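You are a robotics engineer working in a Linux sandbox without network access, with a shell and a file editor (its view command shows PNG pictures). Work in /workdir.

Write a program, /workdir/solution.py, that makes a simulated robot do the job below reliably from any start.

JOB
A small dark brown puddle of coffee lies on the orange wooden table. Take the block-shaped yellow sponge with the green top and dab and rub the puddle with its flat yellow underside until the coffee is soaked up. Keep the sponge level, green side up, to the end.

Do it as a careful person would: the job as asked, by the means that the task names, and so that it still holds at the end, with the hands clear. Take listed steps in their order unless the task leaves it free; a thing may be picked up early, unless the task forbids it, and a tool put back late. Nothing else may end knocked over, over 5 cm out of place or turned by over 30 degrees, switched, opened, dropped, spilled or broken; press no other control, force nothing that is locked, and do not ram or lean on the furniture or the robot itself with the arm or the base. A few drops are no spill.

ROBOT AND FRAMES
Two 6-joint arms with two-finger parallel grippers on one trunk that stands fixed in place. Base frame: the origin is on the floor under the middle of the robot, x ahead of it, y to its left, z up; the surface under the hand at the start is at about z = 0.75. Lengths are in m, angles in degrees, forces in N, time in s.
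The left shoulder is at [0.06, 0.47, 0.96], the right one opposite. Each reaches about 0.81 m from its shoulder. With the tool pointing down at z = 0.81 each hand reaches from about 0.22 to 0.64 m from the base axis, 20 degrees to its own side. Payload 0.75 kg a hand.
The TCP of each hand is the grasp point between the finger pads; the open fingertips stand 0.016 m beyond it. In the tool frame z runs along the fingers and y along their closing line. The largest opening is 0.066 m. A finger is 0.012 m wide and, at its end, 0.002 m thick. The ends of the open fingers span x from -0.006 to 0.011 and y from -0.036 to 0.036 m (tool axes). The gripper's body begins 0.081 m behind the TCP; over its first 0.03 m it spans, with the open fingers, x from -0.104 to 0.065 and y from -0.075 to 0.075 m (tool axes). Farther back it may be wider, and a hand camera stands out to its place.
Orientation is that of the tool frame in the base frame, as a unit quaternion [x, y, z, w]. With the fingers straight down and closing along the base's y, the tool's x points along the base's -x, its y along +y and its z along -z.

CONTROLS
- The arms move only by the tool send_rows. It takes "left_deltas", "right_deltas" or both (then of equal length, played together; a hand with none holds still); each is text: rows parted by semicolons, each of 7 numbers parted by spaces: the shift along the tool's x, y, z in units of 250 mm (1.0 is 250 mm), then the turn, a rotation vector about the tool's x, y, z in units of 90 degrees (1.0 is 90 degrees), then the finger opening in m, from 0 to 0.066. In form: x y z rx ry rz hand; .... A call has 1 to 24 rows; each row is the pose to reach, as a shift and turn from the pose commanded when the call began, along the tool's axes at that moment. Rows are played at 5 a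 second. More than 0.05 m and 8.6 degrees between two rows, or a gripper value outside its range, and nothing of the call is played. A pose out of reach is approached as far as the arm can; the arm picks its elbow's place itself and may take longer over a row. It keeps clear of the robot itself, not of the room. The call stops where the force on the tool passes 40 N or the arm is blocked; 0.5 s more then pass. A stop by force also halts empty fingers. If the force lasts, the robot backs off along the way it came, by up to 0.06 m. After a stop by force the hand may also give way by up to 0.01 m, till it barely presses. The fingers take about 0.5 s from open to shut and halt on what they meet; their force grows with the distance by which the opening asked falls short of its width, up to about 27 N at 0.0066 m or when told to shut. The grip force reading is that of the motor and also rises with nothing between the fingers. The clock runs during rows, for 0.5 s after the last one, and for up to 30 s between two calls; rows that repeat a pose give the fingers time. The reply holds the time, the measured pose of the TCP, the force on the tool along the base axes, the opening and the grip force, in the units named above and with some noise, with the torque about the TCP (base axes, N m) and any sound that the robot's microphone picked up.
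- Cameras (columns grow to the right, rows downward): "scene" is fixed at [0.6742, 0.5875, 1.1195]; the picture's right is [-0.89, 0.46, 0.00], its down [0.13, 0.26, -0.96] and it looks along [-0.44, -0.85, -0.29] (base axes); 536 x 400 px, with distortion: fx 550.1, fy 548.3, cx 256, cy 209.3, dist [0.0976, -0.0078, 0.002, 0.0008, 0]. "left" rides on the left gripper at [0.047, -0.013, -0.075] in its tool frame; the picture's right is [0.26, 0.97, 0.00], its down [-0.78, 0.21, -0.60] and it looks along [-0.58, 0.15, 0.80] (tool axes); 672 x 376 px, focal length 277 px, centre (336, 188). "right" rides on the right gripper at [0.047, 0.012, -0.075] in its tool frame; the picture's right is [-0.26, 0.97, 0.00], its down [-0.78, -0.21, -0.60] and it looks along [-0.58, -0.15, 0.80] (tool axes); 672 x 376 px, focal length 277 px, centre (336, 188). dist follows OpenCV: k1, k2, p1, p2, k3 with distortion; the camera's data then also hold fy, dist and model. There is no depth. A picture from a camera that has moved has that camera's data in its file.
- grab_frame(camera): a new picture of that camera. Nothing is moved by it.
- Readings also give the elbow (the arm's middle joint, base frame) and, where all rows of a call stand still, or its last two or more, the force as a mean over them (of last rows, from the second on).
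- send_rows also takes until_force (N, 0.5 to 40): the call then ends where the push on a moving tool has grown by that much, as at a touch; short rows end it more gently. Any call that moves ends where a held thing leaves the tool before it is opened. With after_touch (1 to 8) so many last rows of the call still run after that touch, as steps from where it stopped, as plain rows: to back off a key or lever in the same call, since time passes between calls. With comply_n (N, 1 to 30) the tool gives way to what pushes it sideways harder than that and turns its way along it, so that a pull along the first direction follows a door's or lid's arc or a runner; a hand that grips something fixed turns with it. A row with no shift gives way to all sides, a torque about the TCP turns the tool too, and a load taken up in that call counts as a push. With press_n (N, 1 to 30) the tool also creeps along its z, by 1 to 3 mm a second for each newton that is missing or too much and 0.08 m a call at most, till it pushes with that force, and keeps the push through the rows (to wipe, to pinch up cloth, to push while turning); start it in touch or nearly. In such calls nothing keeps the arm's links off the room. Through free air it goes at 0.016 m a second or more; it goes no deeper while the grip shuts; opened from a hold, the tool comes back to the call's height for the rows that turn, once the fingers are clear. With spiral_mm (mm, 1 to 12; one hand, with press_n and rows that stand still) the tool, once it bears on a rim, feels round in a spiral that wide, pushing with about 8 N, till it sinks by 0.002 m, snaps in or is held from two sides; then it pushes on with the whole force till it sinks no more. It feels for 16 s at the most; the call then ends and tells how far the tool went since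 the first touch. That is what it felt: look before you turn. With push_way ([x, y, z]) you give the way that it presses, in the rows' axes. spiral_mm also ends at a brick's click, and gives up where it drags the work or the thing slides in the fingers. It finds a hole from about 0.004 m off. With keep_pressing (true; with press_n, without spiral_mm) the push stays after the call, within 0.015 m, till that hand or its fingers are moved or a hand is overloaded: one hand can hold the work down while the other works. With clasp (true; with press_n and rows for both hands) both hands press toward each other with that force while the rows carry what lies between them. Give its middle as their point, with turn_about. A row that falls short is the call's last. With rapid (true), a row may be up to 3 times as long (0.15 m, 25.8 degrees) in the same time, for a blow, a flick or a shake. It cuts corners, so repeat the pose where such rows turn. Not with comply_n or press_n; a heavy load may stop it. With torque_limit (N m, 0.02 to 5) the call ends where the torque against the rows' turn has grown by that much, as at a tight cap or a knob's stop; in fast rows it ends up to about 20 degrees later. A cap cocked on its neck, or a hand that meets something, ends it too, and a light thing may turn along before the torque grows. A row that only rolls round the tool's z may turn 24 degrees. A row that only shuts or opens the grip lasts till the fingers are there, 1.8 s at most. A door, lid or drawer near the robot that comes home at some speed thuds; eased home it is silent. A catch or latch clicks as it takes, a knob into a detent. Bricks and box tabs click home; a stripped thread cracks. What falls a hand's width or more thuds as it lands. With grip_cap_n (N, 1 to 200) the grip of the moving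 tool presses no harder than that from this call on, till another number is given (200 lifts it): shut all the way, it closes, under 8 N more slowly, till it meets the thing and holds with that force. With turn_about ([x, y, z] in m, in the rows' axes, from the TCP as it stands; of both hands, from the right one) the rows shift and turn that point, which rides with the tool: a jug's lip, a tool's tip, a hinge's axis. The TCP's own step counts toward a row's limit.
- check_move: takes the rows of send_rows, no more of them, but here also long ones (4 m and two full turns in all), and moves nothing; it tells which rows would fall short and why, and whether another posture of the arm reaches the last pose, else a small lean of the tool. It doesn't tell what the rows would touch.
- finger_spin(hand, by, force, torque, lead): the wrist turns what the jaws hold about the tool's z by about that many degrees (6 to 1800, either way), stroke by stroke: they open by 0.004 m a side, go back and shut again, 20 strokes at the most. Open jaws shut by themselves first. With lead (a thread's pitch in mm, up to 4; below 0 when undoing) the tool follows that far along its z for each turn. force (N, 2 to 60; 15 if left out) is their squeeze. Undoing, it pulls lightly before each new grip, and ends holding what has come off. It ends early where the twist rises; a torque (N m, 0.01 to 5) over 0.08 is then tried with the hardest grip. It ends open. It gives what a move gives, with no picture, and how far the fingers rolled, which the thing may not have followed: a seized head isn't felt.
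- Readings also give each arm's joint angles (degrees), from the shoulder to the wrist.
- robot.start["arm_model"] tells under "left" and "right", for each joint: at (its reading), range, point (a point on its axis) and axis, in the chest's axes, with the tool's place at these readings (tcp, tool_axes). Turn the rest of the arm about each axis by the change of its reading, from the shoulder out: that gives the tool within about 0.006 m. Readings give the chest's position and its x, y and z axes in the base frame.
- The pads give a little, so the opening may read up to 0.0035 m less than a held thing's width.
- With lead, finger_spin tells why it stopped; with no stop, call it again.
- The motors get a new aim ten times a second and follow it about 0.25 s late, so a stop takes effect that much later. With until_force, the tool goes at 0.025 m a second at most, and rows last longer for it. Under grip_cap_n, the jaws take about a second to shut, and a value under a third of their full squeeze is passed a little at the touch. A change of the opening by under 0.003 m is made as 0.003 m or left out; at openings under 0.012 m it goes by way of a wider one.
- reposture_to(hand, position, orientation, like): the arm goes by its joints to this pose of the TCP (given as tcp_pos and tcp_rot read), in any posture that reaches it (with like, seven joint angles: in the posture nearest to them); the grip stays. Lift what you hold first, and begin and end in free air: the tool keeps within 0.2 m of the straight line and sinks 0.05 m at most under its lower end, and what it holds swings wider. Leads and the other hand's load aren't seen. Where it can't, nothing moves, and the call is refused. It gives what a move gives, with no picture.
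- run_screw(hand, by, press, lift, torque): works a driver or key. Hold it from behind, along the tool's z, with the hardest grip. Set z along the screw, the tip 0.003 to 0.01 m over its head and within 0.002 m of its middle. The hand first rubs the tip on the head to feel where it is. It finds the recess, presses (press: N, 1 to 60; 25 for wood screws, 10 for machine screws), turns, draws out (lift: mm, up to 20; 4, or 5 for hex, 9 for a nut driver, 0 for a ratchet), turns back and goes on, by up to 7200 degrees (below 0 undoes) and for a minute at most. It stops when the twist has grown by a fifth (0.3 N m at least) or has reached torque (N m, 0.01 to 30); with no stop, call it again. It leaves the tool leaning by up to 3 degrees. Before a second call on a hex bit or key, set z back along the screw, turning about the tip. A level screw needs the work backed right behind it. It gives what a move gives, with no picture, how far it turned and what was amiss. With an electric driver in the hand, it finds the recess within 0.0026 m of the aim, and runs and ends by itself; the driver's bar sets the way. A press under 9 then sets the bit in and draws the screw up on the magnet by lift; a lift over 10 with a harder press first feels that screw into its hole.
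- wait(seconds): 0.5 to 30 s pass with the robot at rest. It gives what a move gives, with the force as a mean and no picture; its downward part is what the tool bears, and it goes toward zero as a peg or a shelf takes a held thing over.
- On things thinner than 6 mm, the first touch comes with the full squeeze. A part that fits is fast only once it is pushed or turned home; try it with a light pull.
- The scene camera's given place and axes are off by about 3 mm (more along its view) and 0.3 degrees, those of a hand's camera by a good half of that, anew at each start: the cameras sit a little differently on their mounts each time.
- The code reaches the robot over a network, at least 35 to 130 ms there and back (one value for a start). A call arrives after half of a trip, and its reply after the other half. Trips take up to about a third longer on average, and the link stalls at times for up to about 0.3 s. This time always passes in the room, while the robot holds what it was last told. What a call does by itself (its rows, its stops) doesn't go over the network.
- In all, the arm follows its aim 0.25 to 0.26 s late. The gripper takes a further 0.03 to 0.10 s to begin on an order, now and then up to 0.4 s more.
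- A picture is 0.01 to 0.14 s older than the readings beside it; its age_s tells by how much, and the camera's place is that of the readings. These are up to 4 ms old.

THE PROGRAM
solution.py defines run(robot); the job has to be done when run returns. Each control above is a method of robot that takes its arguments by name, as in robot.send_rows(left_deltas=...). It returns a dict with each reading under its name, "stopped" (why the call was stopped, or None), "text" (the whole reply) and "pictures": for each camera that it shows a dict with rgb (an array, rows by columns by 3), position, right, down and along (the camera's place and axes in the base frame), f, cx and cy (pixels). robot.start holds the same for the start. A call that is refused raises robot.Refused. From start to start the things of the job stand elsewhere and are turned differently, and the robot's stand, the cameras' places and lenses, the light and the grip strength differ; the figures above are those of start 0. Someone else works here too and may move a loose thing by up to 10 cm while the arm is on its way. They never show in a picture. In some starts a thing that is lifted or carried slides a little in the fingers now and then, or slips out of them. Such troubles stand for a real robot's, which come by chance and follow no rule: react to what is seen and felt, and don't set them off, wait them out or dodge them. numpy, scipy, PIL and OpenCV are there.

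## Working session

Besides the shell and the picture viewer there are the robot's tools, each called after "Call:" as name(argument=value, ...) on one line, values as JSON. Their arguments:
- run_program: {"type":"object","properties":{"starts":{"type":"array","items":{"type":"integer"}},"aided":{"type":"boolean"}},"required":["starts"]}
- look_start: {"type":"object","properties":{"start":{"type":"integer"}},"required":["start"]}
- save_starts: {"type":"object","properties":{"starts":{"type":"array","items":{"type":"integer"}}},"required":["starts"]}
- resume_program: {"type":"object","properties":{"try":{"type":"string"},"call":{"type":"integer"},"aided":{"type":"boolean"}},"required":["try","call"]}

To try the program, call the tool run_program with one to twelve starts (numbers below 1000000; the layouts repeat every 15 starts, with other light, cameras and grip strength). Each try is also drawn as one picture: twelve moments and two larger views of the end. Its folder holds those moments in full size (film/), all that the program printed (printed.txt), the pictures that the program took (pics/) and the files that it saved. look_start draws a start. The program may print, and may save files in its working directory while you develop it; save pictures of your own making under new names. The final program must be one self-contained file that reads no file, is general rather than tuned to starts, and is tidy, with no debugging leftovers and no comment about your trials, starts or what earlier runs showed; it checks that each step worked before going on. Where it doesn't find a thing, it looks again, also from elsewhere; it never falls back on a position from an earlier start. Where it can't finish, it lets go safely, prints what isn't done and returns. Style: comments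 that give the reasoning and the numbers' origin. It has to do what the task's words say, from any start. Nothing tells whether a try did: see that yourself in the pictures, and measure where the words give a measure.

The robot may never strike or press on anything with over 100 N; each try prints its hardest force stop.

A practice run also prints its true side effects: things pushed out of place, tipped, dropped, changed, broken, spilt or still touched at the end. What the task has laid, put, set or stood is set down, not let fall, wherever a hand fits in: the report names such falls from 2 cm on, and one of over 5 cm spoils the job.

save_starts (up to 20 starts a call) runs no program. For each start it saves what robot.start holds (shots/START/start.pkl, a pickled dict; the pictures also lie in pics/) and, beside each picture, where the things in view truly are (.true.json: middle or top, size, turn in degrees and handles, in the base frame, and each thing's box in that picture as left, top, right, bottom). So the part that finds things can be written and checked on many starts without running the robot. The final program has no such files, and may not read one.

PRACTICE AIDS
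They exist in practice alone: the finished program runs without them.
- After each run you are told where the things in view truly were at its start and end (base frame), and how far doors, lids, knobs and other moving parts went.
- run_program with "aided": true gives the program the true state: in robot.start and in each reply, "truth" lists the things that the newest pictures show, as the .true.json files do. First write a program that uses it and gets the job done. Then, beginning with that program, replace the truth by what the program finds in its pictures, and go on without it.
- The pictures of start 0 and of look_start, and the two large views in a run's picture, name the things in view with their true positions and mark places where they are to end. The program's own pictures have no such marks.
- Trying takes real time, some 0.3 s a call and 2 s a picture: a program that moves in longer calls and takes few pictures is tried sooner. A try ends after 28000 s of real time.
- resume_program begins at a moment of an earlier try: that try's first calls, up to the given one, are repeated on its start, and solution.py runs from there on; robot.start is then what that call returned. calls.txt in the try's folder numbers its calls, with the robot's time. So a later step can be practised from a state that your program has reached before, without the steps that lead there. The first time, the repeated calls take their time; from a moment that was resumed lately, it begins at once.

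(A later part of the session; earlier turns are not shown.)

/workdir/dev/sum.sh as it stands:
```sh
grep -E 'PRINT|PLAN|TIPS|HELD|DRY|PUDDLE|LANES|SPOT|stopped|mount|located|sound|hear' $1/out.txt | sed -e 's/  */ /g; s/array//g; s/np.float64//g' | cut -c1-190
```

```bash
cd /workdir; sed -n 420,900p dev/main.py
```

```text
        self.mount, self.mount_share = np.zeros(3), 0
        self.parked = False

    @property
    def pose(self):
        return Pose(self.reply[f"{self.side}_tcp_pos"],
                    Rotation.from_quat(self.reply[f"{self.side}_tcp_rot"]).as_matrix())

    @property
    def feels_grip(self):
        return self.opening < OPEN and self.reply[f"{self.side}_grasp_force"] > GRIP_FELT

    def bearing(self, xy):
        return np.degrees(np.arctan2(xy[..., 1] - self.shoulder[1], xy[..., 0] - self.shoulder[0]))

    def reach(self, xy, heading, tilt):
        """Shoulder to wrist with the fingers on a sponge at xy."""
        lean, rise = WRIST_TO_TIPS * direction(90 - tilt)
        level = np.linalg.norm(xy[..., :2] - lean * direction(heading) - self.shoulder[:2], axis=-1)
        return np.hypot(level, TABLE_Z + HEIGHT + rise - self.shoulder[2])

    def play(self, poses):
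        """Sends poses as rows. Returns why the robot stopped, or None."""
        self.parked = False
        for first in range(0, len(poses), 24):
            part = poses[first:first + 24]
            steps = [self.aim.inverse() @ pose for pose in part]
            rows = [(*step.pos / 0.25, *rotvec(step.rot) / (np.pi / 2), self.opening) for step in steps]
            text = "; ".join(" ".join(f"{value:.5f}" for value in row) for row in rows)
            self.reply = self.robot.send_rows(**{f"{self.side}_deltas": text})
            trace_reply(self)  #DEV
            if self.reply["stopped"]:
                self.aim = self.pose
                return self.reply["stopped"]
            self.aim = part[-1]
        return None

    def way_to(self, goal, step):
        """Rows from the aim to goal. The wrist rolls the way that keeps it within its range."""
        swing = (wrap(goal.heading - self.bearing(goal.pos)) - wrap(self.aim.heading - self.bearing(self.aim.pos))
                 + self.bearing(goal.pos) - self.bearing(self.aim.pos))
        rest = Pose(goal.pos, turn("z", -swing) @ goal.rot) - self.aim
        degrees = abs(swing) + np.degrees(np.linalg.norm(rest[3:]))
        count = int(max(np.linalg.norm(rest[:3]) / step, degrees / 7.5)) + 1  # a row may turn 8.6
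        poses = [self.aim + rest * k / count for k in range(1, count + 1)]
        return [Pose(pose.pos, turn("z", swing * k / count) @ pose.rot) for k, pose in enumerate(poses, 1)]

    def go(self, *goals, step=0.03, learn=True):
        """Moves through goals, step per row, and returns what is left to the last one.
        learn is for free air only: against a touch it would press ever harder."""
        angles = np.radians(self.reply[f"{self.side}_joint angles"])[Chain.JOINTS]
        aim, pose, rows = self.aim, self.pose, []
        for goal in goals:
            # Aim beyond the goal by what friction will hold back of each joint that moves.
            reached = self.chain.after(angles, goal - pose)
            lead = self.chain.forward(reached)[1] @ (self.STICK * np.clip((reached - angles) / np.radians(0.15), -1, 1))
            rows += self.way_to(goal + (self.sag + lead), step)
            self.aim, pose, angles = rows[-1], goal, reached
        self.aim = aim
        stopped = self.play(rows + rows[-1:])
        if stopped:
            raise Setback(stopped)
        miss = goals[-1] - self.pose
        trace('    miss', miss[:3] * 1000, np.degrees(miss[3:]))  #DEV
        if np.linalg.norm(miss[:3]) > 0.03:
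            raise Setback(f"the {self.side} arm fell short of its goal")
        if learn:
            self.sag += 0.8 * miss
        return miss

    def set_opening(self, opening):
        # Foam that gives way between the fingers can stop a call as if it had left them.
        self.opening = opening
        for _ in range(3):
            if not self.play([self.aim] * 5):
                return

    def view(self, calibrate=False):
        view = View(self.robot.grab_frame(camera=self.side)["pictures"][self.side], on_hand=True)
        if calibrate:
            error, share = mount_error(view, self.pose)
            trace('  mount', error * 1000, share)  #DEV
            if share >= self.mount_share:
                self.mount, self.mount_share = error, share
        view.pos += self.pose.rot @ self.mount
        return view

    def view_from_above(self, xy):
        """A picture that shows xy midway between the fingertips, where 0.1 m round it are in
        plain view: the camera looks past the TCP 25 degrees ahead of the tool's axis."""
        heading, tilt = self.bearing(xy), 10
        back, up = 0.2 * direction(90 - 25 - tilt)
        self.go(Pose([*(xy - back * direction(heading)), TABLE_Z + up], pointing(heading, tilt)), learn=False)
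        return self.view()

    def park(self):
        """High up on its own side, out of the other arm's way, looking at the table's middle."""
        if not self.parked:
            inward = -np.sign(self.shoulder[1])
            xy = self.shoulder[:2] + 0.3 * direction(40 * inward)
            self.go(Pose([*xy, TABLE_Z + 0.25], pointing(55 * inward, 10)), step=0.04, learn=False)
            self.parked = True


# ---------------------------------------------------------------- handling the sponge

Grip = namedtuple("Grip", "heading tilt reach")


class Hand(Arm):
    """Takes, carries and lets go of the sponge."""

    def __init__(self, robot, side):
        super().__init__(robot, side)
        self.sponge = None  # where it last lay flat between this hand's fingers
        self.hold = None    # the tool's pose in the sponge's frame while it is squeezed
        self.tilt = 0

    def choose_grip(self, sponge, tilts, later_reach):
        """The way to take the sponge that strains the arm least, here and where it has to go:
        later_reach(tilt). Other things equal, an upright tool and an untwisted wrist."""
        options = []
        for heading in (sponge.heading, sponge.heading + 180):
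            twist = abs(wrap(heading - self.bearing(sponge.pos)))
            for tilt in tilts if twist < 130 else ():
                here, later = self.reach(sponge.pos, heading, tilt), later_reach(tilt)
                strain = max(here - EASY_REACH, 0) + max(later - EASY_REACH, 0)
                options.append((strain + 0.0003 * tilt + 0.00005 * twist, Grip(heading, tilt, here)))
        return min(options)[1]

    def see_sponge(self, expected, least, calibrate=False):
        sponge = locate_sponge(self.view(calibrate), expected, least)
        if sponge is None:
            raise Setback("the sponge is not lying flat before the fingers")
        trace_tips(self, sponge)  #DEV
        return sponge

    def tips_on(self, sponge):
        """The point midway between the fingertips, in the sponge's frame."""
        return (sponge.inverse() @ self.pose).place(fingertip(0, self.tilt))

    def survey(self, sponge, grip):
        """Hovers where the whole sponge is in view, and returns its pose."""
        self.tilt, sponge = grip.tilt, lying(sponge.pos, grip.heading)
        self.go(tool_at(sponge.shifted(x=-0.02 - 0.001 * self.tilt), self.tilt, 0.045))
        return self.see_sponge(sponge, 0.4, calibrate=True)

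    def straddle(self, sponge):
        """Brings a finger down each side of the sponge. With 1 mm to spare a side, going straight
        down would catch an edge and tip it. So one finger goes down first, well clear, and
        pushes the sponge a little; that puts the other just past the far edge."""
        # The wrist leans to the first finger's side: toward the shoulder, for reach.
        lead = np.sign(sponge.rot[:, 1] @ (self.shoulder - sponge.pos)) or 1
        clear = WIDTH / 2 + 0.006

        def at(y, z, roll=ROLL):
            return tool_at(sponge, self.tilt, z, lead, y, roll)

        for z in (0.020, 0.010, 0.004):  # short steps, in which the sag is learnt
            self.go(at(clear, z))
        expected, sponge = sponge, self.see_sponge(sponge, 0.25)
        if not lie_alike(sponge, expected, 0.010, 6):
            raise Setback("the sponge has been moved")
        self.go(at(clear, -0.003))
        for _ in range(3):
            if abs(self.go(at(clear, -SHALLOW))[2]) < 0.002:
                break
        # Push 3 mm, and 2 mm more with each third of the roll, so that the first finger stays in touch.
        self.go(at(WIDTH / 2 - 0.003, -SHALLOW), step=0.003)
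        for third in (1, 2, 3):
            self.go(at(WIDTH / 2 - 0.003 - 0.002 * third, -SHALLOW, ROLL * (1 - third / 3)), learn=False)
        self.sponge = sponge.shifted(y=-lead * 0.010)

        # A finger caught on the edge would dent the outline or tilt the sponge.
        for depths in ((0.016, DEPTH), (DEPTH,), (DEPTH,), ()):
            seen = self.see_sponge(self.sponge, 0.25)
            x, y, z = self.tips_on(seen)
            if abs(y) > 0.004 or abs(x) > 0.02 or seen.rot[:, 2] @ sponge.rot[:, 2] < np.cos(np.radians(5)):
                raise Setback("the sponge is not squarely between the fingers")
            self.sponge = seen
            if abs(z + DEPTH) < 0.0035:
                return
            for depth in depths:
                self.go(tool_at(seen.shifted(x=x, y=y), self.tilt, -depth), step=0.004)
        raise Setback("the fingers did not get down beside the sponge")

    def take(self, sponge):
        self.straddle(sponge)
        self.set_opening(SQUEEZED)
        if not self.feels_grip:
            raise Setback("the fingers closed on nothing")
        self.hold = self.sponge.inverse() @ self.pose
        self.carry([self.held.pos], self.held.heading, CARRY, step=0.01)

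    @property
    def held(self):
        return self.pose @ self.hold.inverse()

    def flat_at(self, xy, heading, height):
        """The sponge's pose in this arm's readings when it is level over xy. What the readings
        are off by lies mostly in the shoulder and elbow, so it turns along with the arm."""
        swing = self.bearing(xy) - self.bearing(self.sponge.pos)
        rot = turn("z", swing) @ self.sponge.rot @ turn("z", heading - self.sponge.heading - swing)
        return Pose([*xy[:2], self.sponge.pos[2] + height], rot)

    def carry(self, places, heading, height, step=0.02):
        """Moves the held sponge through places, its underside at height over the table.
        Without a heading it points away from the shoulder."""
        goals = [self.flat_at(xy, self.bearing(xy) if heading is None else heading, height) @ self.hold for xy in places]
        self.go(*goals, step=step, learn=height > 0)
        if not self.feels_grip:
            raise Setback("the sponge slipped out of the fingers")

    def lower(self, xy, heading, press):
        """Down on the table at xy. The stop on the way learns the sag for a move downward."""
        self.carry([xy], heading, 0.006, step=0.01)
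        self.carry([xy], heading, -press, step=0.004)

    def let_go(self):
        """From any state to open fingers, clear of the sponge."""
        if self.hold:
            if self.feels_grip:
                self.lower(self.held.pos, self.held.heading, 0.001)
            self.sponge, self.hold = self.flat_at(self.held.pos, self.held.heading, 0), None
        if self.opening < OPEN:
            self.set_opening(OPEN)
        if self.sponge:
            self.withdraw()
            self.sponge = None
        if self.pose.pos[2] < TABLE_Z + 0.1:
            self.go(Pose([*self.pose.pos[:2], TABLE_Z + 0.11], self.pose.rot), step=0.015, learn=False)

    def withdraw(self):
        """Gets the open fingers off the sponge. Lifting them would snag its green rim and tip it,
        so they slide off its end, where a snag only drags it along."""
        for last_look in (False, False, True):
            seen = locate_sponge(self.view(), self.sponge, 0.25)
            self.sponge = seen or self.sponge
            trace_tips(self, self.sponge)  #DEV
            x, y, z = self.tips_on(self.sponge)
            if z > 0.002 or abs(y) > 0.015 or abs(x) > SLIDE - 0.008:
                return
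            if last_look or not seen:
                break
            for back in np.linspace(x, -SLIDE, 4)[1:]:
                self.go(tool_at(self.sponge.shifted(x=back), self.tilt, max(z, -0.016)), step=0.006)

        # It comes along or can't be made out: undo the way in, one finger after the other.
        sponge = self.sponge.shifted(x=x, y=y)
        lead = np.sign(sponge.rot[:, 1] @ (self.shoulder - sponge.pos)) or 1
        for depth in (0.016, 0.011, SHALLOW):
            if z < -depth:
                self.go(tool_at(sponge, self.tilt, -depth), step=0.004)
        for k in (1, 2, 3, 4):
            self.go(tool_at(sponge, self.tilt, max(z, -SHALLOW), lead, 0.031 - 0.002 * k, 3 * k))
        self.go(tool_at(sponge, self.tilt, max(z, -SHALLOW), lead, 0.033, 12), step=0.004)


# ---------------------------------------------------------------- the job

class Job:
    def __init__(self, robot):
        self.robot = robot
        self.hands = [Hand(robot, side) for side in ("left", "right")]
        self.wiper = self.helper = None
        self.middle = None    # of the puddle
        self.puddle = None    # the map's cells that have been seen wet
        self.around = None    # bare wood round them
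        self.free = None      # cells that the sponge may pass over
        self.home = None      # where the sponge was found
        self.rounds = 0
        self.dry = False

    def scene(self):
        return View(self.robot.grab_frame(camera="scene")["pictures"]["scene"], on_hand=False)

    def look_around(self):
        """Sets of pictures from ever more places: with the hands parked, then over each part of the table."""
        for hand in self.hands:
            hand.park()
        yield [self.scene()] + [hand.view() for hand in self.hands]
        for hand in self.hands:
            for x, y in ((0.35, 0.06), (0.52, 0.08), (0.55, 0.25), (0.38, 0.25)):
                view = hand.view_from_above(np.array([x, y * np.sign(hand.shoulder[1])]))
                hand.park()
                yield [view]

    def inspect(self):
        """The puddle's place as the wiper's camera and the scene camera show it."""
        return read_surface(self.wiper.view_from_above(self.middle)), read_surface(self.scene())

    def find_puddle(self):
        for views in self.look_around():
            puddles = [p for p in (puddle_in(read_surface(view)) for view in views) if p is not None]
            if not puddles:
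                continue
            self.middle = CELLS[max(puddles, key=np.sum)].mean(0)
            self.wiper, self.helper = sorted(self.hands, key=lambda hand: np.linalg.norm(hand.shoulder[:2] - self.middle))
            # Look from close by, and once more if that wasn't aimed at its middle.
            for _ in range(3):
                close, scene = self.inspect()
                puddle = puddle_in(close)
                if puddle is None or np.linalg.norm(CELLS[puddle].mean(0) - self.middle) < 0.02:
                    break
                self.middle = CELLS[puddle].mean(0)
            self.wiper.park()
            if puddle is not None:
                # Either camera may misplace it by 2 or 3 cm, and the scene camera may show only a
                # part. So both places count.
                self.puddle = puddle | laid_on(puddle, scene)
                self.puddle |= scene.wet & (distance_from(self.puddle) < 0.015)
                self.around = close.bare
                trace('PUDDLE', CELLS[puddle].mean(0), puddle.sum(), CELLS[self.puddle].mean(0), self.puddle.sum(), self.wiper.side)  #DEV
                return
        raise Impasse("no puddle of coffee was found")

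    def find_sponge(self):
        """The sponge's pose. Also maps the free table: a cell is free if any camera sees wood there."""
        self.free = self.around | self.puddle
        for views in self.look_around():
            for view in views:
                self.free |= read_surface(view).bare
            for view in views:
                sponge = locate_sponge(view)
                if sponge:
                    # The size in the picture tells the distance less well than the table's height does.
                    sponge = lying(view.on_plane(view.project(sponge.pos), TABLE_Z + HEIGHT)[0], sponge.heading)
                    under = np.abs(sponge.inverse().place(np.dstack([CELLS, 0 * CELLS[..., 0]]))[..., :2])
                    self.free |= (under < [LENGTH / 2 + 0.02, WIDTH / 2 + 0.02]).all(-1)
                    self.free = ndimage.binary_closing(self.free, iterations=3)
                    trace_map(self)  #DEV
                    return sponge
        raise Impasse("the sponge was not found lying green side up")

    def choose_spot(self, reach, near):
        """A dry, free spot for the sponge: within easy reach (given for all cells), with room round
        it, and as close to near as that allows."""
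        room = distance_from(~self.free | self.puddle)
        cost = (3 * np.maximum(reach - EASY_REACH, 0) + 0.2 * np.linalg.norm(CELLS - near[:2], axis=-1)
                - np.minimum(room, 0.1))
        # The sponge's corners lie 0.057 from its middle. The gripper's body spans 0.13 from its
        # axis, and has to stay clear of the trunk.
        cost[(room < 0.07) | (reach > FULL_REACH) | (CELLS[..., 0] < 0.32)] = np.inf
        if np.isinf(cost.min()):
            raise Setback("there is no free spot for the sponge")
        trace('SPOT', CELLS.reshape(-1, 2)[cost.argmin()], 'room', room.flat[cost.argmin()], 'reach', reach.flat[cost.argmin()])  #DEV
        return CELLS.reshape(-1, 2)[cost.argmin()]

    def lanes(self):
        """Arcs about the wiper's shoulder that cover the puddle, the middle one first. Along such an
        arc only the waist turns, so the sponge keeps its height. Each is a list of places."""
        shoulder, cells = self.wiper.shoulder[:2], CELLS[self.puddle]
        radii, bearings = np.linalg.norm(cells - shoulder, axis=1), self.wiper.bearing(cells)
        # The flat of the underside reaches 0.04 from its middle, of which 0.015 is kept as a
        # margin. Each further round goes wider, in case the pictures misplace the puddle.
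        wider = 0.012 * self.rounds
        inner, outer = sorted((radii.min() + 0.025 - wider, radii.max() - 0.025 + wider))
        lanes = np.linspace(inner, outer, int((outer - inner) / 0.04) + 2)
        # The sponge's middle runs from rim to rim, which leaves half its width as a margin.
        beyond = np.degrees(wider / inner)
        arc = direction(np.linspace(bearings.min() - beyond, bearings.max() + beyond, 9))
        room = distance_from(~self.free)
        result = []
        for radius in sorted(lanes, key=lambda r: abs(r - lanes.mean())):
            # Two discs of 0.042, 0.016 before and behind its middle, cover the sponge.
            fits = np.all([room[cell_of(shoulder + (radius + d) * arc)] > 0.042 for d in (-0.016, 0.016)], 0)
            if fits.any():
                result.append(shoulder + radius * arc[fits])
        if not result:
            raise Setback("there is no room to wipe")
        trace('LANES', lanes, [len(r) for r in result], bearings.min(), bearings.max())  #DEV
        return result

    def plan(self, sponge, lanes):
        """Which hand takes the sponge and how, and where and with what heading it sets it down."""
        wiper, helper, places = self.wiper, self.helper, np.concatenate(lanes)
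        direct = wiper.choose_grip(sponge, WIPE_TILTS, lambda tilt: wiper.reach(places, wiper.bearing(places), tilt).max())
        if direct.reach > FAIR_REACH:
            # The helper sets it between the arms, lengthwise to the wiper, either end first.
            spot = self.choose_spot(np.maximum(helper.reach(CELLS, 0, 0), wiper.reach(CELLS, wiper.bearing(CELLS), 20)), sponge.pos)
            headings = (wiper.bearing(spot), wiper.bearing(spot) + 180)

            def reach_there(heading, tilt):
                return max(helper.reach(xy, heading, tilt) for xy in (spot, spot - SLIDE * direction(heading)))

            grip = helper.choose_grip(sponge, FETCH_TILTS, lambda tilt: min(reach_there(h, tilt) for h in headings))
            if grip.reach < FULL_REACH:
                return helper, grip, spot, min(headings, key=lambda h: (max(reach_there(h, grip.tilt), EASY_REACH)
                                                                       + 0.0002 * abs(wrap(h - grip.heading))))
        if direct.reach > FULL_REACH:
            raise Impasse("the sponge is out of reach")
        return wiper, direct, self.choose_spot(wiper.reach(CELLS, wiper.bearing(CELLS), direct.tilt), self.home), None

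    def wipe(self, lanes):
        """Dabs take up the bulk, so that rubbing doesn't push it about; rubbing takes the film.
        Each further round presses 2 mm deeper, in case the sponge had hardly touched."""
        hand, press = self.wiper, PRESS + 0.002 * self.rounds
        first = lanes[0]
        dabs = [first[len(first) // 2], first[len(first) // 8], first[-1 - len(first) // 8]]
        hand.carry(dabs[:1], None, CARRY)
        for strokes in [[xy] for xy in dabs] + [[*lane, *lane[-2::-1], *lane[1:]] for lane in lanes]:
            trace_held(hand)  #DEV
            hand.carry(strokes[:1], None, HOP)
            hand.lower(strokes[0], None, press)
            hand.carry(strokes, None, -press, step=0.007)
            hand.carry(strokes[-1:], None, HOP, step=0.01)
        hand.carry(strokes[-1:], None, CARRY)
        self.rounds += 1

    def is_dry(self):
        """Whether the puddle's place is seen, as bare wood. What is still wet joins the puddle."""
        close, scene = self.inspect()
        wet = (close.wet | scene.wet) & (distance_from(self.puddle) < 0.04)
        seen = (close.bare | scene.bare)[self.puddle].mean()
        self.puddle |= wet
        trace('DRY? wet cells', wet.sum(), 'seen', seen)  #DEV
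        return wet.sum() * CELL ** 2 < 10e-6 and seen > 0.95  # 10 square mm: less than a drop

    def attempt(self):
        """One hand takes the sponge, wipes if it is the wiper, and sets it down."""
        sponge, lanes = self.find_sponge(), self.lanes()
        if self.home is None:
            self.home = sponge.pos
        # The sponge may be moved while the hand is on its way: plan anew till it lies as expected.
        for _ in range(4):
            hand, grip, spot, heading = self.plan(sponge, lanes)
            trace('PLAN', hand.side, sponge.pos, round(sponge.heading), grip, spot, heading)  #DEV
            (self.helper if hand is self.wiper else self.wiper).park()
            expected, sponge = sponge, hand.survey(sponge, grip)
            if lie_alike(sponge, expected, 0.02, 12):
                break
        else:
            raise Setback("the sponge does not lie where it is expected")
        hand.take(sponge)
        trace_held(hand)  #DEV
        if hand is self.wiper:
            self.wipe(lanes)
        hand.carry([spot], heading, CARRY)
        trace_held(hand)  #DEV
        hand.let_go()
        if hand is self.wiper:
            self.dry = self.is_dry()

    def let_go(self):
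        for hand in self.hands:
            for _ in range(3):
                try:
                    hand.let_go()
                    break
                except (Setback, self.robot.Refused) as why:
                    print(f"Letting go with the {hand.side} hand: {why}")

    def do(self):
        for _ in range(ATTEMPTS):
            try:
                if self.puddle is None:
                    self.find_puddle()
                if not self.dry and self.rounds < ROUNDS:
                    self.attempt()
                if self.dry:
                    self.find_sponge()  # parks the hands, and sees that it lies level
                    return
                if self.rounds == ROUNDS:
                    raise Impasse("some coffee is still on the table")
            except (Setback, self.robot.Refused) as why:
                print(f"Looking again: {why}")
                self.let_go()
        raise Impasse("too many steps went amiss")


def run(robot):
    job = Job(robot)
    try:
        job.do()
        print("The coffee is soaked up; the sponge lies level and the hands are clear.")
    except Impasse as why:
        job.let_go()
        print(f"Not done: {why}. The coffee is {'' if job.dry else 'not '}soaked up.")
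    finally:  #DEV
        trace_save()  #DEV
```

```bash
cd /workdir; cat dev/devtools.py; cat dev/chk.py; cat dev/ed.py; sh dev/sum.sh runs/012_start5; echo ------; sh dev/sum.sh runs/012_start8
```

```text
import pickle
np.set_printoptions(precision=3, suppress=True, linewidth=220)
OUT = []; MAPS = []
def trace(*a, quiet=False):
    OUT.append(' '.join(str(x) for x in a))
_print = print
def print(*a):
    _print(*a); trace('PRINT', *a)
def trace_reply(h):
    r = h.reply; s = h.side
    trace(f"{s[0].upper()} t={r['clock']} p={np.array(r[s+'_tcp_pos'])} F={r[s+'_ft_force']} w={r[s+'_width']} g={r[s+'_grasp_force']} q={np.round(r[s+'_joint angles']).astype(int).tolist()} {r['stopped'] or ''} { {k: v for k, v in r.items() if not k.startswith(('left', 'right', 'chest', 'clock', 'stopped', 'text', 'pictures'))} or ''}")
def trace_tips(h, sp):
    rel = sp.inverse() @ h.pose
    trace('  TIPS', *[np.round(rel.place(fingertip(k, h.tilt)) * 1000, 1) for k in (1, -1)], 'rel', np.round(np.degrees(rotvec(rel.rot @ pointing(0, h.tilt).T)), 1), 'n', sp.rot[:, 2])
def trace_held(h):
    v = h.view(); m = green_mask(v)
    trace('  HELD', m.sum(), np.round(np.argwhere(m).mean(0), 1) if m.any() else None)
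def trace_map(job):
    cv2.imwrite(f'map{len(MAPS)}.png', (job.free * 150 + job.puddle * 100).astype(np.uint8)[::-1, ::-1]); MAPS.append(0)
def trace_save():
    open('out.txt', 'w').write('\n'.join(OUT) + '\n')
"""Before/after pictures of the puddle's place, top-down, with the contrast raised."""
import sys,glob,json,sol
from sol import *
from vl import sheet
from PIL import Image
def pic(f):
    d=json.load(open(f[:-4]+'.json')); d['rgb']=np.array(Image.open(f).convert('RGB')); return View(d,'scene' not in f)
def top(v,c,half=0.11,res=0.001):
    a=np.arange(half,-half,-res); G=np.stack(np.meshgrid(c[0]+a,c[1]+a,indexing='ij'),-1)
    px=v.project(np.dstack([G,np.full(G.shape[:2],0.75)])).astype(np.float32)
    return cv2.remap(v.rgb,px,None,cv2.INTER_LINEAR)
ims=[]
for run in sys.argv[1:]:
    fs=sorted(glob.glob(run+'/pics/*.png'))
    fs=[f for f in fs if not f.split('/')[-1].startswith('000')]
    # inspections: a hand picture directly followed by a scene picture, with the camera 0.2-0.3 m up and near the puddle
    pairs=[(a,b) for a,b in zip(fs,fs[1:]) if 'left' in a and 'scene' in b and int(b.split('/')[-1][:3])==int(a.split('/')[-1][:3])+1]
    v0=pic(pairs[0][0]); p=puddle_in(read_surface(v0)); c=CELLS[p].mean(0)
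    name=run.rstrip('/').split('start')[-1]
    ims.append((name,top(v0,c).astype(np.uint8)))
    for f in pairs[-1]:
        im=cv2.GaussianBlur(top(pic(f),c),(0,0),1.0); m=np.median(im[im[...,0]>60],0) if (im[...,0]>60).any() else 0
        if 'left' in f: ims.append(('',im.astype(np.uint8)))
        ims.append(('',np.clip(128+(im-m)*4,0,255).astype(np.uint8)))
sheet(ims,'/workdir/dev/t.png',8 if len(sys.argv)>3 else 4,220 if len(sys.argv)>3 else 400)
s=open('/workdir/dev/main.py').read()
def rep(a,b):
    global s
    assert s.count(a)==1,(s.count(a),a)
    s=s.replace(a,b)
def cut(a,b,new):
    global s
    assert s.count(a)==1,(s.count(a),a)
    i=s.index(a); j=s.index(b,i)
    s=s[:i]+new+s[j:]
def done(): open('/workdir/dev/main.py','w').write(s)
PUDDLE [0.478 0.049] 1320 [0.467 0.054] 1855 left
 located (([ 0.317, -0.17 , 0.785]), (34.8)) share 0.7
LANES [0.561 0.586 0.61 ] [9, 9, 9] -50.94145453191785 -40.20107290844184
SPOT [ 0.336 -0.048] room 0.1 reach 0.5136262936193673
PLAN right [ 0.312 -0.169 0.782] 35 Grip(heading=(34.8236338351078), tilt=0, reach=(0.3943366595223292)) [ 0.336 -0.048] 118.06272449268403
 mount [-1.263 0.92 0.866] 1.0
 located (([ 0.322, -0.166, 0.785]), (33.4)) share 1.04
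 TIPS [-30.3 31.9 41.3] [-28.4 -34.1 41.8] rel [-0.4 1.2 1.7] n [-0.018 -0.002 1. ]
 located (([ 0.322, -0.169, 0.783]), (33.1)) share 0.64
 TIPS [ 1.1 28.8 20.3] [ 1.4 -35.5 5.3] rel [13.1 0.1 0.3] n [-0.023 -0.002 1. ]
 located (([ 0.316, -0.162, 0.783]), (34.7)) share 0.6
 TIPS [ 3.2 33.9 -10.2] [ 1. -32. -9.9] rel [-0.2 0.1 -1.9] n [-0.028 -0.009 1. ]
 located (([ 0.315, -0.162, 0.783]), (35.8)) share 0.5
 TIPS [ 7.2 33.2 -21.1] [ 6.1 -32.8 -20.6] rel [-0.5 -0.3 -0.9] n [-0.031 -0.02 0.999]
R t=28.3 p=[ 0.324 -0.155 0.779] F=[0.5, 0.4, 0.3] w=0.0456 g=6.0 q=[51, 28, 0, 108, -2, 42, 18] stopped in row 2 (right hand): the held thing left the tool; the commanded pose is now the me
 HELD 51705 [107.8 307.1]
 HELD 51850 [107.3 305.8]
 located (([ 0.337, -0.049, 0.784]), (117.9)) share 0.48
 TIPS [ 7.9 32.5 -19.9] [ 6.5 -33.5 -19.7] rel [-0.2 -0.4 -1.2] n [-0.034 -0.027 0.999]
 located (([ 0.363, -0.099, 0.79 ]), (114.7)) share 0.69
 TIPS [ -6.5 32.6 -24. ] [ -2.9 -33.3 -23.9] rel [ 0.3 -10.7 3.1] n [-0.122 0.136 0.983]
 located (([ 0.388, -0.154, 0.787]), (108.5)) share 0.72
 TIPS [-9.4 32.3 1.8] [ -2.3 -33. -5.2] rel [5.7 8.6 6.6] n [-0.161 -0.043 0.986]
 located None share 0.4
 located None share 0.4
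 located None share 0.4
 located None share 0.4
 located None share 0.4
 located None share 0.4
 located None share 0.4
 located None share 0.4
 located None share 0.4
 located None share 0.4
 located (([ 0.327, -0.251, 0.788]), (28.1)) share 1.03
LANES [0.561 0.586 0.61 ] [9, 9, 9] -50.94145453191785 -40.20107290844184
SPOT [ 0.336 -0.048] room 0.1 reach 0.5136262936193673
PLAN right [ 0.33 -0.248 0.782] 28 Grip(heading=(28.119764451338884), tilt=0, reach=(0.3512974537792084)) [ 0.336 -0.048] 118.06272449268403
 mount [-0.965 1.045 0.312] 1.0
 located (([ 0.323, -0.25 , 0.785]), (28.2)) share 1.01
 TIPS [-18.7 29.8 40. ] [-18.7 -36.2 39.5] rel [0.5 1.9 0. ] n [-0.021 0.001 1. ]
 located (([ 0.322, -0.253, 0.784]), (27.9)) share 0.63
 TIPS [ 4. 30.4 20.8] [ 4.2 -33.7 5.2] rel [13.7 0.3 0.3] n [-0.03 0.006 1. ]
 located (([ 0.318, -0.245, 0.784]), (27.4)) share 0.67
 TIPS [ -1.9 33.4 -10.8] [ -1.5 -32.6 -9.5] rel [-1.2 0.1 0.3] n [-0.028 -0.007 1. ]
 located (([ 0.318, -0.243, 0.784]), (29.6)) share 0.62
 TIPS [ 0.5 32.9 -21.4] [ -2. -33.1 -21.4] rel [ 0. -0.3 -2.1] n [-0.029 -0.01 1. ]
 HELD 52934 [116.4 313. ]
 HELD 52904 [116.2 312.7]
 located (([ 0.337, -0.05 , 0.784]), (117.7)) share 0.61
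 TIPS [ 0.4 32.4 -21.9] [ -2.2 -33.6 -22.6] rel [ 0.6 -0.4 -2.3] n [-0.041 -0.022 0.999]
 located (([ 0.34 , -0.052, 0.785]), (115.2)) share 0.83
 TIPS [-63.8 31.7 -16.5] [-61. -34.2 -16.3] rel [-0.2 -0.3 2.5] n [-0.04 -0.016 0.999]
 located (([ 0.337, -0.055, 0.785]), (116.1)) share 0.81
LANES [0.561 0.586 0.61 ] [9, 9, 9] -50.94145453191785 -40.20107290844184
SPOT [ 0.368 -0.052] room 0.0905096679918781 reach 0.5150744872217085
PLAN left [ 0.332 -0.053 0.782] 116 Grip(heading=(296.13042261682835), tilt=25, reach=(0.4983367617503916)) [ 0.368 -0.052] None
 mount [ 2.242 1.595 -3.224] 1.0
 located (([ 0.341, -0.063, 0.785]), (-61.2)) share 0.99
 TIPS [-58.2 33.1 32.3] [-60.8 -32.9 32. ] rel [ 0.3 1.2 -2.2] n [ 0.001 -0.002 1. ]
 located (([ 0.338, -0.062, 0.782]), (-61.2)) share 0.61
 TIPS [-1. 40. 4.7] [ -1.4 -24.3 19.5] rel [-13. -1.3 -0.2] n [ 0.011 -0.024 1. ]
 located (([ 0.332, -0.068, 0.785]), (-60.1)) share 0.81
 TIPS [ -2.1 32.7 -12.4] [ -3.2 -33.3 -12.6] rel [ 0.2 2. -1. ] n [-0.001 0.004 1. ]
 located (([ 0.331, -0.068, 0.785]), (-60.9)) share 0.84
 TIPS [ -5.2 33.9 -22. ] [ -4.1 -32.1 -22.5] rel [0.4 0. 1. ] n [0.003 0.01 1. ]
L t=150.6 p=[ 0.328 -0.06 0.781] F=[-3.9, 10.2, 0.6] w=0.0459 g=6.4 q=[64, 46, 0, 77, -3, 32, 6] stopped in row 2 (left hand): the held thing left the tool; the commanded pose is now the mea
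 HELD 32819 [130.6 340.7]
 HELD 32525 [130.2 340.9]
 HELD 32021 [133. 340.5]
 HELD 32126 [130.6 341. ]
 HELD 32032 [130.5 340.9]
 HELD 32010 [130.7 340.8]
 HELD 32178 [131.3 341.7]
 HELD 32271 [130.3 340.3]
 located (([ 0.372, -0.054, 0.785]), (-60.8)) share 0.73
 TIPS [ -7.7 33.8 -27. ] [ -5.4 -32.1 -27.3] rel [0.2 0.1 2. ] n [0.003 0.005 1. ]
 located (([ 0.373, -0.052, 0.784]), (-60.3)) share 0.9
 TIPS [-63.8 31.6 -14.3] [-64.8 -34.4 -14. ] rel [-0.2 -0.3 -0.9] n [0.005 0.003 1. ]
DRY? wet cells 0 seen 1.0
 located (([ 0.372, -0.045, 0.786]), (117.7)) share 0.92
PRINT The coffee is soaked up; the sponge lies level and the hands are clear.
------
PUDDLE [0.459 0.099] 1264 [0.464 0.096] 1530 left
 located (([ 0.329, -0.156, 0.784]), (16.0)) share 0.65
LANES [0.533 0.571] [9, 9] -47.652853955302255 -37.78573796079318
SPOT [ 0.346 -0.044] room 0.09899494936611666 reach 0.514799751991136
PLAN right [ 0.326 -0.159 0.782] 16 Grip(heading=(16.034549007489947), tilt=0, reach=(0.41092906556793873)) [ 0.346 -0.044] 119.08867154894006
 mount [0.536 1.048 1.639] 1.0
 located (([ 0.327, -0.156, 0.783]), (16.3)) share 1.04
 TIPS [-21.7 28.7 37.5] [-21.6 -37.3 37.8] rel [-0.3 -1.3 0.1] n [0.019 0.011 1. ]
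 located (([ 0.327, -0.156, 0.782]), (16.4)) share 0.73
 TIPS [ 0.4 26.3 19.6] [ 0. -38.1 5.1] rel [12.7 0.2 -0.3] n [0.019 0.002 1. ]
 located (([ 0.325, -0.147, 0.782]), (15.9)) share 0.67
 TIPS [-0.1 34.2 -8.6] [ 0.3 -31.8 -9.3] rel [0.6 0.3 0.4] n [0.008 0.015 1. ]
 located (([ 0.326, -0.146, 0.782]), (16.6)) share 0.65
 TIPS [ -0.6 34. -21.3] [ -1.1 -32. -21. ] rel [-0.3 0.1 -0.5] n [0.007 0.008 1. ]
 HELD 53744 [118.3 314.1]
PRINT Looking again: the sponge slipped out of the fingers
 located (([ 0.34 , -0.047, 0.783]), (122.3)) share 0.71
 TIPS [-1.4 27.6 4.4] [ -5.6 -38.2 3.6] rel [ 0.7 -0.5 -3.6] n [-0.01 0.017 1. ]
 located (([ 0.341, -0.046, 0.784]), (122.2)) share 0.82
LANES [0.533 0.571] [9, 9] -47.652853955302255 -37.78573796079318
SPOT [ 0.348 -0.042] room 0.10071742649611337 reach 0.514031539026465
PLAN left [ 0.339 -0.049 0.782] 122 Grip(heading=(302.15471270318307), tilt=20, reach=(0.5159627510511912)) [ 0.348 -0.042] None
 mount [-1.371 0.531 -0.083] 1.0
 located (([ 0.339, -0.04 , 0.782]), (-58.5)) share 0.93
 TIPS [-34.8 28.4 36.3] [-34. -37.6 34.9] rel [ 1.2 -1.6 0.7] n [ 0.029 -0.022 0.999]
 located (([ 0.34 , -0.042, 0.785]), (-59.2)) share 0.61
 TIPS [-1.6 38.1 3.6] [ -0.7 -26.4 17.8] rel [-12.4 1. 0.7] n [ 0.029 -0.001 1. ]
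 located (([ 0.332, -0.048, 0.782]), (-58.0)) share 0.61
 TIPS [ 0.9 31.9 -3.3] [ -0.4 -34.1 -2.6] rel [-0.7 -1.1 -1.1] n [ 0.027 -0.016 1. ]
 located (([ 0.331, -0.049, 0.782]), (-56.9)) share 0.77
 TIPS [ -1.5 32.7 -22.6] [ -3.1 -33.3 -22.6] rel [ 0. 0.3 -1.3] n [ 0.031 -0.01 0.999]
L t=59.9 p=[ 0.328 -0.045 0.778] F=[-2.0, 3.6, 1.0] w=0.0475 g=4.6 q=[63, 47, 0, 74, 0, 41, 5] stopped in row 2 (left hand): the held thing left the tool; the commanded pose is now the measu
 HELD 47485 [113.8 352.4]
 HELD 47124 [113.1 352.6]
 HELD 46652 [113.3 352.4]
 HELD 46538 [113.4 352.3]
 HELD 46694 [113.6 352.3]
 HELD 46643 [113.3 352.4]
 HELD 46971 [113.9 352.1]
 located (([ 0.351, -0.043, 0.782]), (-60.5)) share 0.69
 TIPS [ -1.2 33.2 -21.6] [ -3. -32.8 -21.6] rel [-0. 0.3 -1.5] n [ 0.03 -0.008 1. ]
 located (([ 0.35 , -0.042, 0.781]), (-61.8)) share 0.94
 TIPS [-65.7 32.2 -14.1] [-64.1 -33.8 -13.9] rel [-0.2 -0.1 1.4] n [ 0.025 -0.01 1. ]
DRY? wet cells 0 seen 1.0
 located (([ 0.351, -0.048, 0.783]), (-60.9)) share 0.95
PRINT The coffee is soaked up; the sponge lies level and the hands are clear.
```

```bash
cd /workdir; grep -n 't=' runs/012_start5/out.txt | head -5; awk '/t=28.3/,/PLAN right \[ 0.33  -0.248/' runs/012_start5/out.txt | grep -v 'fit\|cand' | sed -e 's/  */ /g' | cut -c1-170 | head -90; ls runs/012_start5/pics | head -50
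```

```text
1:L t=2.6 p=[0.287 0.279 1.003] F=[10.5, -9.2, 2.9] w=0.066 g=0.1 q=[38, -17, 0, 120, 3, 67, -18]  
3:R t=5.1 p=[ 0.29  -0.278  0.999] F=[10.8, 7.6, 3.6] w=0.066 g=0.0 q=[38, -16, 0, 119, 3, 67, -18]  
5:L t=7.7 p=[0.41  0.144 0.91 ] F=[-12.2, 12.6, -2.0] w=0.066 g=0.1 q=[43, 21, 0, 90, 0, 58, 0]  
7:L t=8.8 p=[0.396 0.13  0.912] F=[0.1, 0.9, -10.1] w=0.066 g=0.1 q=[45, 22, 0, 90, 0, 59, 0]  
9:L t=11.0 p=[0.286 0.277 1.003] F=[9.8, -9.9, 0.9] w=0.066 g=0.0 q=[39, -17, 0, 120, 3, 68, -17]  
R t=28.3 p=[ 0.324 -0.155 0.779] F=[0.5, 0.4, 0.3] w=0.0456 g=6.0 q=[51, 28, 0, 108, -2, 42, 18] stopped in row 2 (right hand): the held thing left the tool; the commande
R t=29.9 p=[ 0.324 -0.155 0.78 ] F=[-0.1, 0.9, 0.1] w=0.0456 g=4.8 q=[51, 28, 0, 108, -2, 42, 18] 
R t=31.7 p=[ 0.322 -0.153 0.813] F=[-0.9, 0.5, -10.1] w=0.0456 g=5.4 q=[51, 24, 0, 107, -1, 47, 17] 
 miss [ 1.8 -2. -3. ] [-0.705 -0.459 0.345]
 HELD 51705 [107.8 307.1]
R t=34.9 p=[ 0.331 -0.041 0.807] F=[-9.4, -16.2, 1.6] w=0.0456 g=4.7 q=[58, 40, 0, 79, -1, 59, -58] 
 miss [0.068 2.867 2.473] [ 0.605 -0.063 -0.211]
 HELD 51850 [107.3 305.8]
R t=36.4 p=[ 0.33 -0.042 0.782] F=[0.8, 3.7, 5.3] w=0.0456 g=5.1 q=[58, 42, 0, 81, -1, 55, -58] 
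 miss [1.103 0.639 2.97 ] [ 0.047 0.133 -0.094]
R t=37.6 p=[ 0.332 -0.039 0.78 ] F=[-10.3, -14.8, 5.0] w=0.0456 g=5.2 q=[58, 43, 0, 80, -1, 55, -58] 
 miss [-0.897 -2.261 -1.93 ] [-0.078 -0.069 0.253]
R t=39.3 p=[ 0.332 -0.039 0.78 ] F=[-6.1, -8.0, 4.2] w=0.0657 g=0.2 q=[58, 43, 0, 80, -1, 55, -59] 
 located (array([ 0.337, -0.049, 0.784]), np.float64(117.9)) share 0.48
 TIPS [ 7.9 32.5 -19.9] [ 6.5 -33.5 -19.7] rel [-0.2 -0.4 -1.2] n [-0.034 -0.027 0.999]
R t=41.4 p=[ 0.343 -0.06 0.783] F=[10.1, 15.2, -7.3] w=0.0657 g=0.0 q=[56, 41, 0, 83, -1, 54, -62] 
 miss [ 0.095 -0.696 0.67 ] [ 0.218 -0.22 -0.142]
R t=43.2 p=[ 0.353 -0.083 0.785] F=[10.2, 14.5, -7.5] w=0.0657 g=0.1 q=[53, 38, 0, 87, -1, 52, -64] 
 miss [ 1.537 0.547 -1.727] [-0.101 -0.302 0.107]
R t=45.0 p=[ 0.365 -0.103 0.784] F=[11.0, 15.3, -6.8] w=0.0657 g=0.0 q=[50, 37, 0, 90, -1, 51, -67] 
 miss [ 0.18 -0.811 -0.523] [-0.12 0.11 0.112]
 located (array([ 0.363, -0.099, 0.79 ]), np.float64(114.7)) share 0.69
 TIPS [ -6.5 32.6 -24. ] [ -2.9 -33.3 -23.9] rel [ 0.3 -10.7 3.1] n [-0.122 0.136 0.983]
R t=46.5 p=[ 0.372 -0.118 0.795] F=[-9.0, -13.2, 1.8] w=0.0657 g=0.2 q=[53, 37, 0, 87, -12, 58, -54] 
 miss [-0.595 0.465 -1.236] [-0.003 0.08 0.409]
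R t=48.2 p=[ 0.379 -0.135 0.798] F=[10.4, 15.1, -6.3] w=0.0657 g=0.0 q=[51, 36, 0, 90, -12, 56, -57] 
 miss [ 0.139 -0.892 -0.277] [-0.111 -0.011 -0.422]
R t=49.8 p=[ 0.387 -0.154 0.8 ] F=[10.8, 13.8, -6.8] w=0.0657 g=0.1 q=[49, 34, 0, 93, -13, 55, -58] 
 miss [ 1.172 -0.35 0.683] [-0.242 0.082 0.076]
 located (array([ 0.388, -0.154, 0.787]), np.float64(108.5)) share 0.72
 TIPS [-9.4 32.3 1.8] [ -2.3 -33. -5.2] rel [5.7 8.6 6.6] n [-0.161 -0.043 0.986]
R t=51.3 p=[ 0.389 -0.155 0.804] F=[10.6, 12.3, -6.5] w=0.0657 g=0.1 q=[46, 28, 0, 103, -10, 38, -55] 
 miss [-0.214 -0.404 -0.216] [ 0.024 -0.33 0.233]
R t=52.3 p=[ 0.391 -0.156 0.806] F=[10.8, 10.4, -7.0] w=0.0657 g=0.0 q=[47, 27, 0, 106, -14, 35, -51] 
 miss [-1.418 0.647 -1.111] [-0.161 -0.033 -0.1 ]
R t=53.2 p=[ 0.391 -0.155 0.808] F=[10.9, 11.1, -6.1] w=0.0657 g=0.0 q=[48, 26, 0, 108, -19, 32, -46] 
 miss [-0.393 -0.227 -0.673] [-0.063 0.131 0.111]
R t=54.2 p=[ 0.39 -0.155 0.809] F=[10.0, 11.1, -7.4] w=0.0657 g=0.0 q=[49, 25, 0, 110, -24, 29, -40] 
 miss [ 0.664 0.176 -0.306] [ 0.229 0.108 -0.159]
R t=55.6 p=[ 0.382 -0.16 0.808] F=[10.6, 10.6, -7.1] w=0.0657 g=0.1 q=[49, 24, 0, 112, -25, 27, -39] 
 miss [-0.787 1.544 -0.768] [-0.063 0.127 0.046]
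R t=57.2 p=[ 0.383 -0.159 0.861] F=[0.3, -0.7, -10.2] w=0.0657 g=0.0 q=[49, 17, 0, 110, -20, 35, -45] 
 miss [-0.4 -0.8 -1. ] [-0.122 0.062 0.144]
R t=60.2 p=[ 0.287 -0.276 1.002] F=[9.6, 9.5, 0.9] w=0.0657 g=0.0 q=[38, -17, 0, 120, 4, 67, -18] 
 miss [ 3.013 -1.164 -1.6 ] [-0.578 0.182 -0.051]
 located None share 0.4
 located None share 0.4
 located None share 0.4
L t=62.7 p=[0.281 0.152 0.909] F=[-7.1, 11.7, 1.3] w=0.066 g=0.0 q=[55, 6, 0, 112, 0, 52, 1] 
 miss [2.63 2.037 5.13 ] [-0.632 -0.254 -0.258]
L t=64.7 p=[0.286 0.276 1. ] F=[10.6, -9.3, 1.0] w=0.066 g=0.0 q=[39, -16, 0, 119, 3, 68, -17] 
 miss [ 3.413 0.864 -0.1 ] [-0.293 -0.277 -0.115]
 located None share 0.4
L t=67.1 p=[0.431 0.15 0.907] F=[-13.1, 12.3, -1.9] w=0.066 g=0.1 q=[41, 24, 0, 86, 0, 60, 1] 
 miss [1.183 4.464 6.53 ] [-0.214 -0.638 -0.222]
L t=69.1 p=[0.283 0.277 1. ] F=[10.0, -10.8, 1.2] w=0.066 g=0.0 q=[39, -17, 0, 120, 3, 68, -16] 
 miss [ 6.313 0.564 -0.1 ] [ 0.019 -0.194 -0.261]
 located None share 0.4
L t=71.3 p=[0.441 0.295 0.908] F=[-12.8, 4.7, 0.7] w=0.066 g=0.1 q=[25, 12, 0, 105, 0, 54, 1] 
 miss [4.137 2.061 5.83 ] [-0.337 -1.014 -0.296]
L t=73.2 p=[0.286 0.275 1.001] F=[11.6, -7.5, 0.6] w=0.066 g=0.1 q=[39, -16, 0, 119, 3, 68, -17] 
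 miss [ 3.413 2.164 -1. ] [ 0.089 -0.102 -0.468]
 located None share 0.4
L t=74.8 p=[0.28 0.314 0.91 ] F=[-0.5, -1.0, 7.6] w=0.066 g=0.0 q=[35, -14, 0, 136, 0, 49, 1] 
 miss [5.147 1.356 3.93 ] [-0.325 -0.771 -0.15 ]
L t=76.4 p=[0.286 0.276 1.002] F=[2.3, 0.1, -9.5] w=0.066 g=0.1 q=[39, -16, 0, 119, 3, 68, -16] 
 miss [ 3.313 1.164 -1.9 ] [ 0.089 0.145 -0.539]
 located None share 0.4
R t=78.4 p=[ 0.287 -0.154 0.913] F=[-5.9, -9.9, 0.8] w=0.0657 g=0.0 q=[54, 6, 0, 112, 0, 52, 0] 
 miss [-3.548 0.448 0.63 ] [-0.084 0.159 0.11 ]
R t=80.3 p=[ 0.285 -0.275 1.001] F=[8.7, 8.5, -0.2] w=0.0657 g=0.1 q=[39, -17, 0, 120, 3, 67, -17] 
 miss [ 5.113 -2.264 -0.9 ] [-0.578 0.182 -0.051]
 located None share 0.4
R t=82.7 p=[ 0.43 -0.15 0.91] F=[-12.3, -10.8, -1.7] w=0.0657 g=0.0 q=[41, 23, 0, 87, 0, 60, 0] 
 miss [ 2.002 -4.086 3.53 ] [-0.158 -0.288 0.231]
R t=84.8 p=[ 0.288 -0.278 1.003] F=[9.1, 9.7, 1.5] w=0.0657 g=0.1 q=[38, -17, 0, 120, 4, 67, -18] 
 miss [ 2.013 0.536 -2.6 ] [-0.723 0.235 -0.156]
 located None share 0.4
R t=87.0 p=[ 0.446 -0.296 0.911] F=[-13.0, -4.9, 0.9] w=0.0657 g=0.1 q=[24, 12, 0, 104, 1, 54, -1] 
 miss [-0.447 -1.396 3.13 ] [-0.697 -0.408 -0.107]
R t=88.8 p=[ 0.287 -0.277 1.002] F=[10.7, 7.9, 1.4] w=0.0657 g=0.1 q=[38, -17, 0, 120, 3, 67, -18] 
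 miss [ 2.513 -0.764 -2.3 ] [-0.529 0.336 -0.037]
 located None share 0.4
R t=90.5 p=[ 0.284 -0.311 0.913] F=[0.0, 0.9, 7.1] w=0.0657 g=0.2 q=[35, -14, 0, 136, 1, 49, 0] 
 miss [ 1.274 -3.696 1.03 ] [-0.373 -0.379 -0.111]
R t=92.1 p=[ 0.29 -0.276 1.006] F=[1.5, 0.4, -8.8] w=0.0657 g=0.0 q=[38, -17, 0, 119, 3, 68, -18] 
 miss [-0.187 -1.664 -6.5 ] [-0.798 0.582 0.069]
 located (array([ 0.327, -0.251, 0.788]), np.float64(28.1)) share 1.03
LANES [0.561 0.586 0.61 ] [9, 9, 9] -50.94145453191785 -40.20107290844184
SPOT [ 0.336 -0.048] room 0.1 reach 0.5136262936193673
000_left.json
000_left.png
000_right.json
000_right.png
000_scene.json
000_scene.png
004_scene.json
004_scene.png
005_left.json
005_left.png
006_right.json
006_right.png
008_left.json
008_left.png
009_scene.json
009_scene.png
011_left.json
011_left.png
012_scene.json
012_scene.png
014_scene.json
014_scene.png
015_left.json
015_left.png
016_right.json
016_right.png
018_right.json
018_right.png
023_right.json
023_right.png
031_right.json
031_right.png
034_right.json
034_right.png
039_right.json
039_right.png
042_right.json
042_right.png
046_right.json
046_right.png
051_right.json
051_right.png
056_right.json
056_right.png
066_scene.json
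066_scene.png
067_left.json
067_left.png
068_right.json
068_right.png
```

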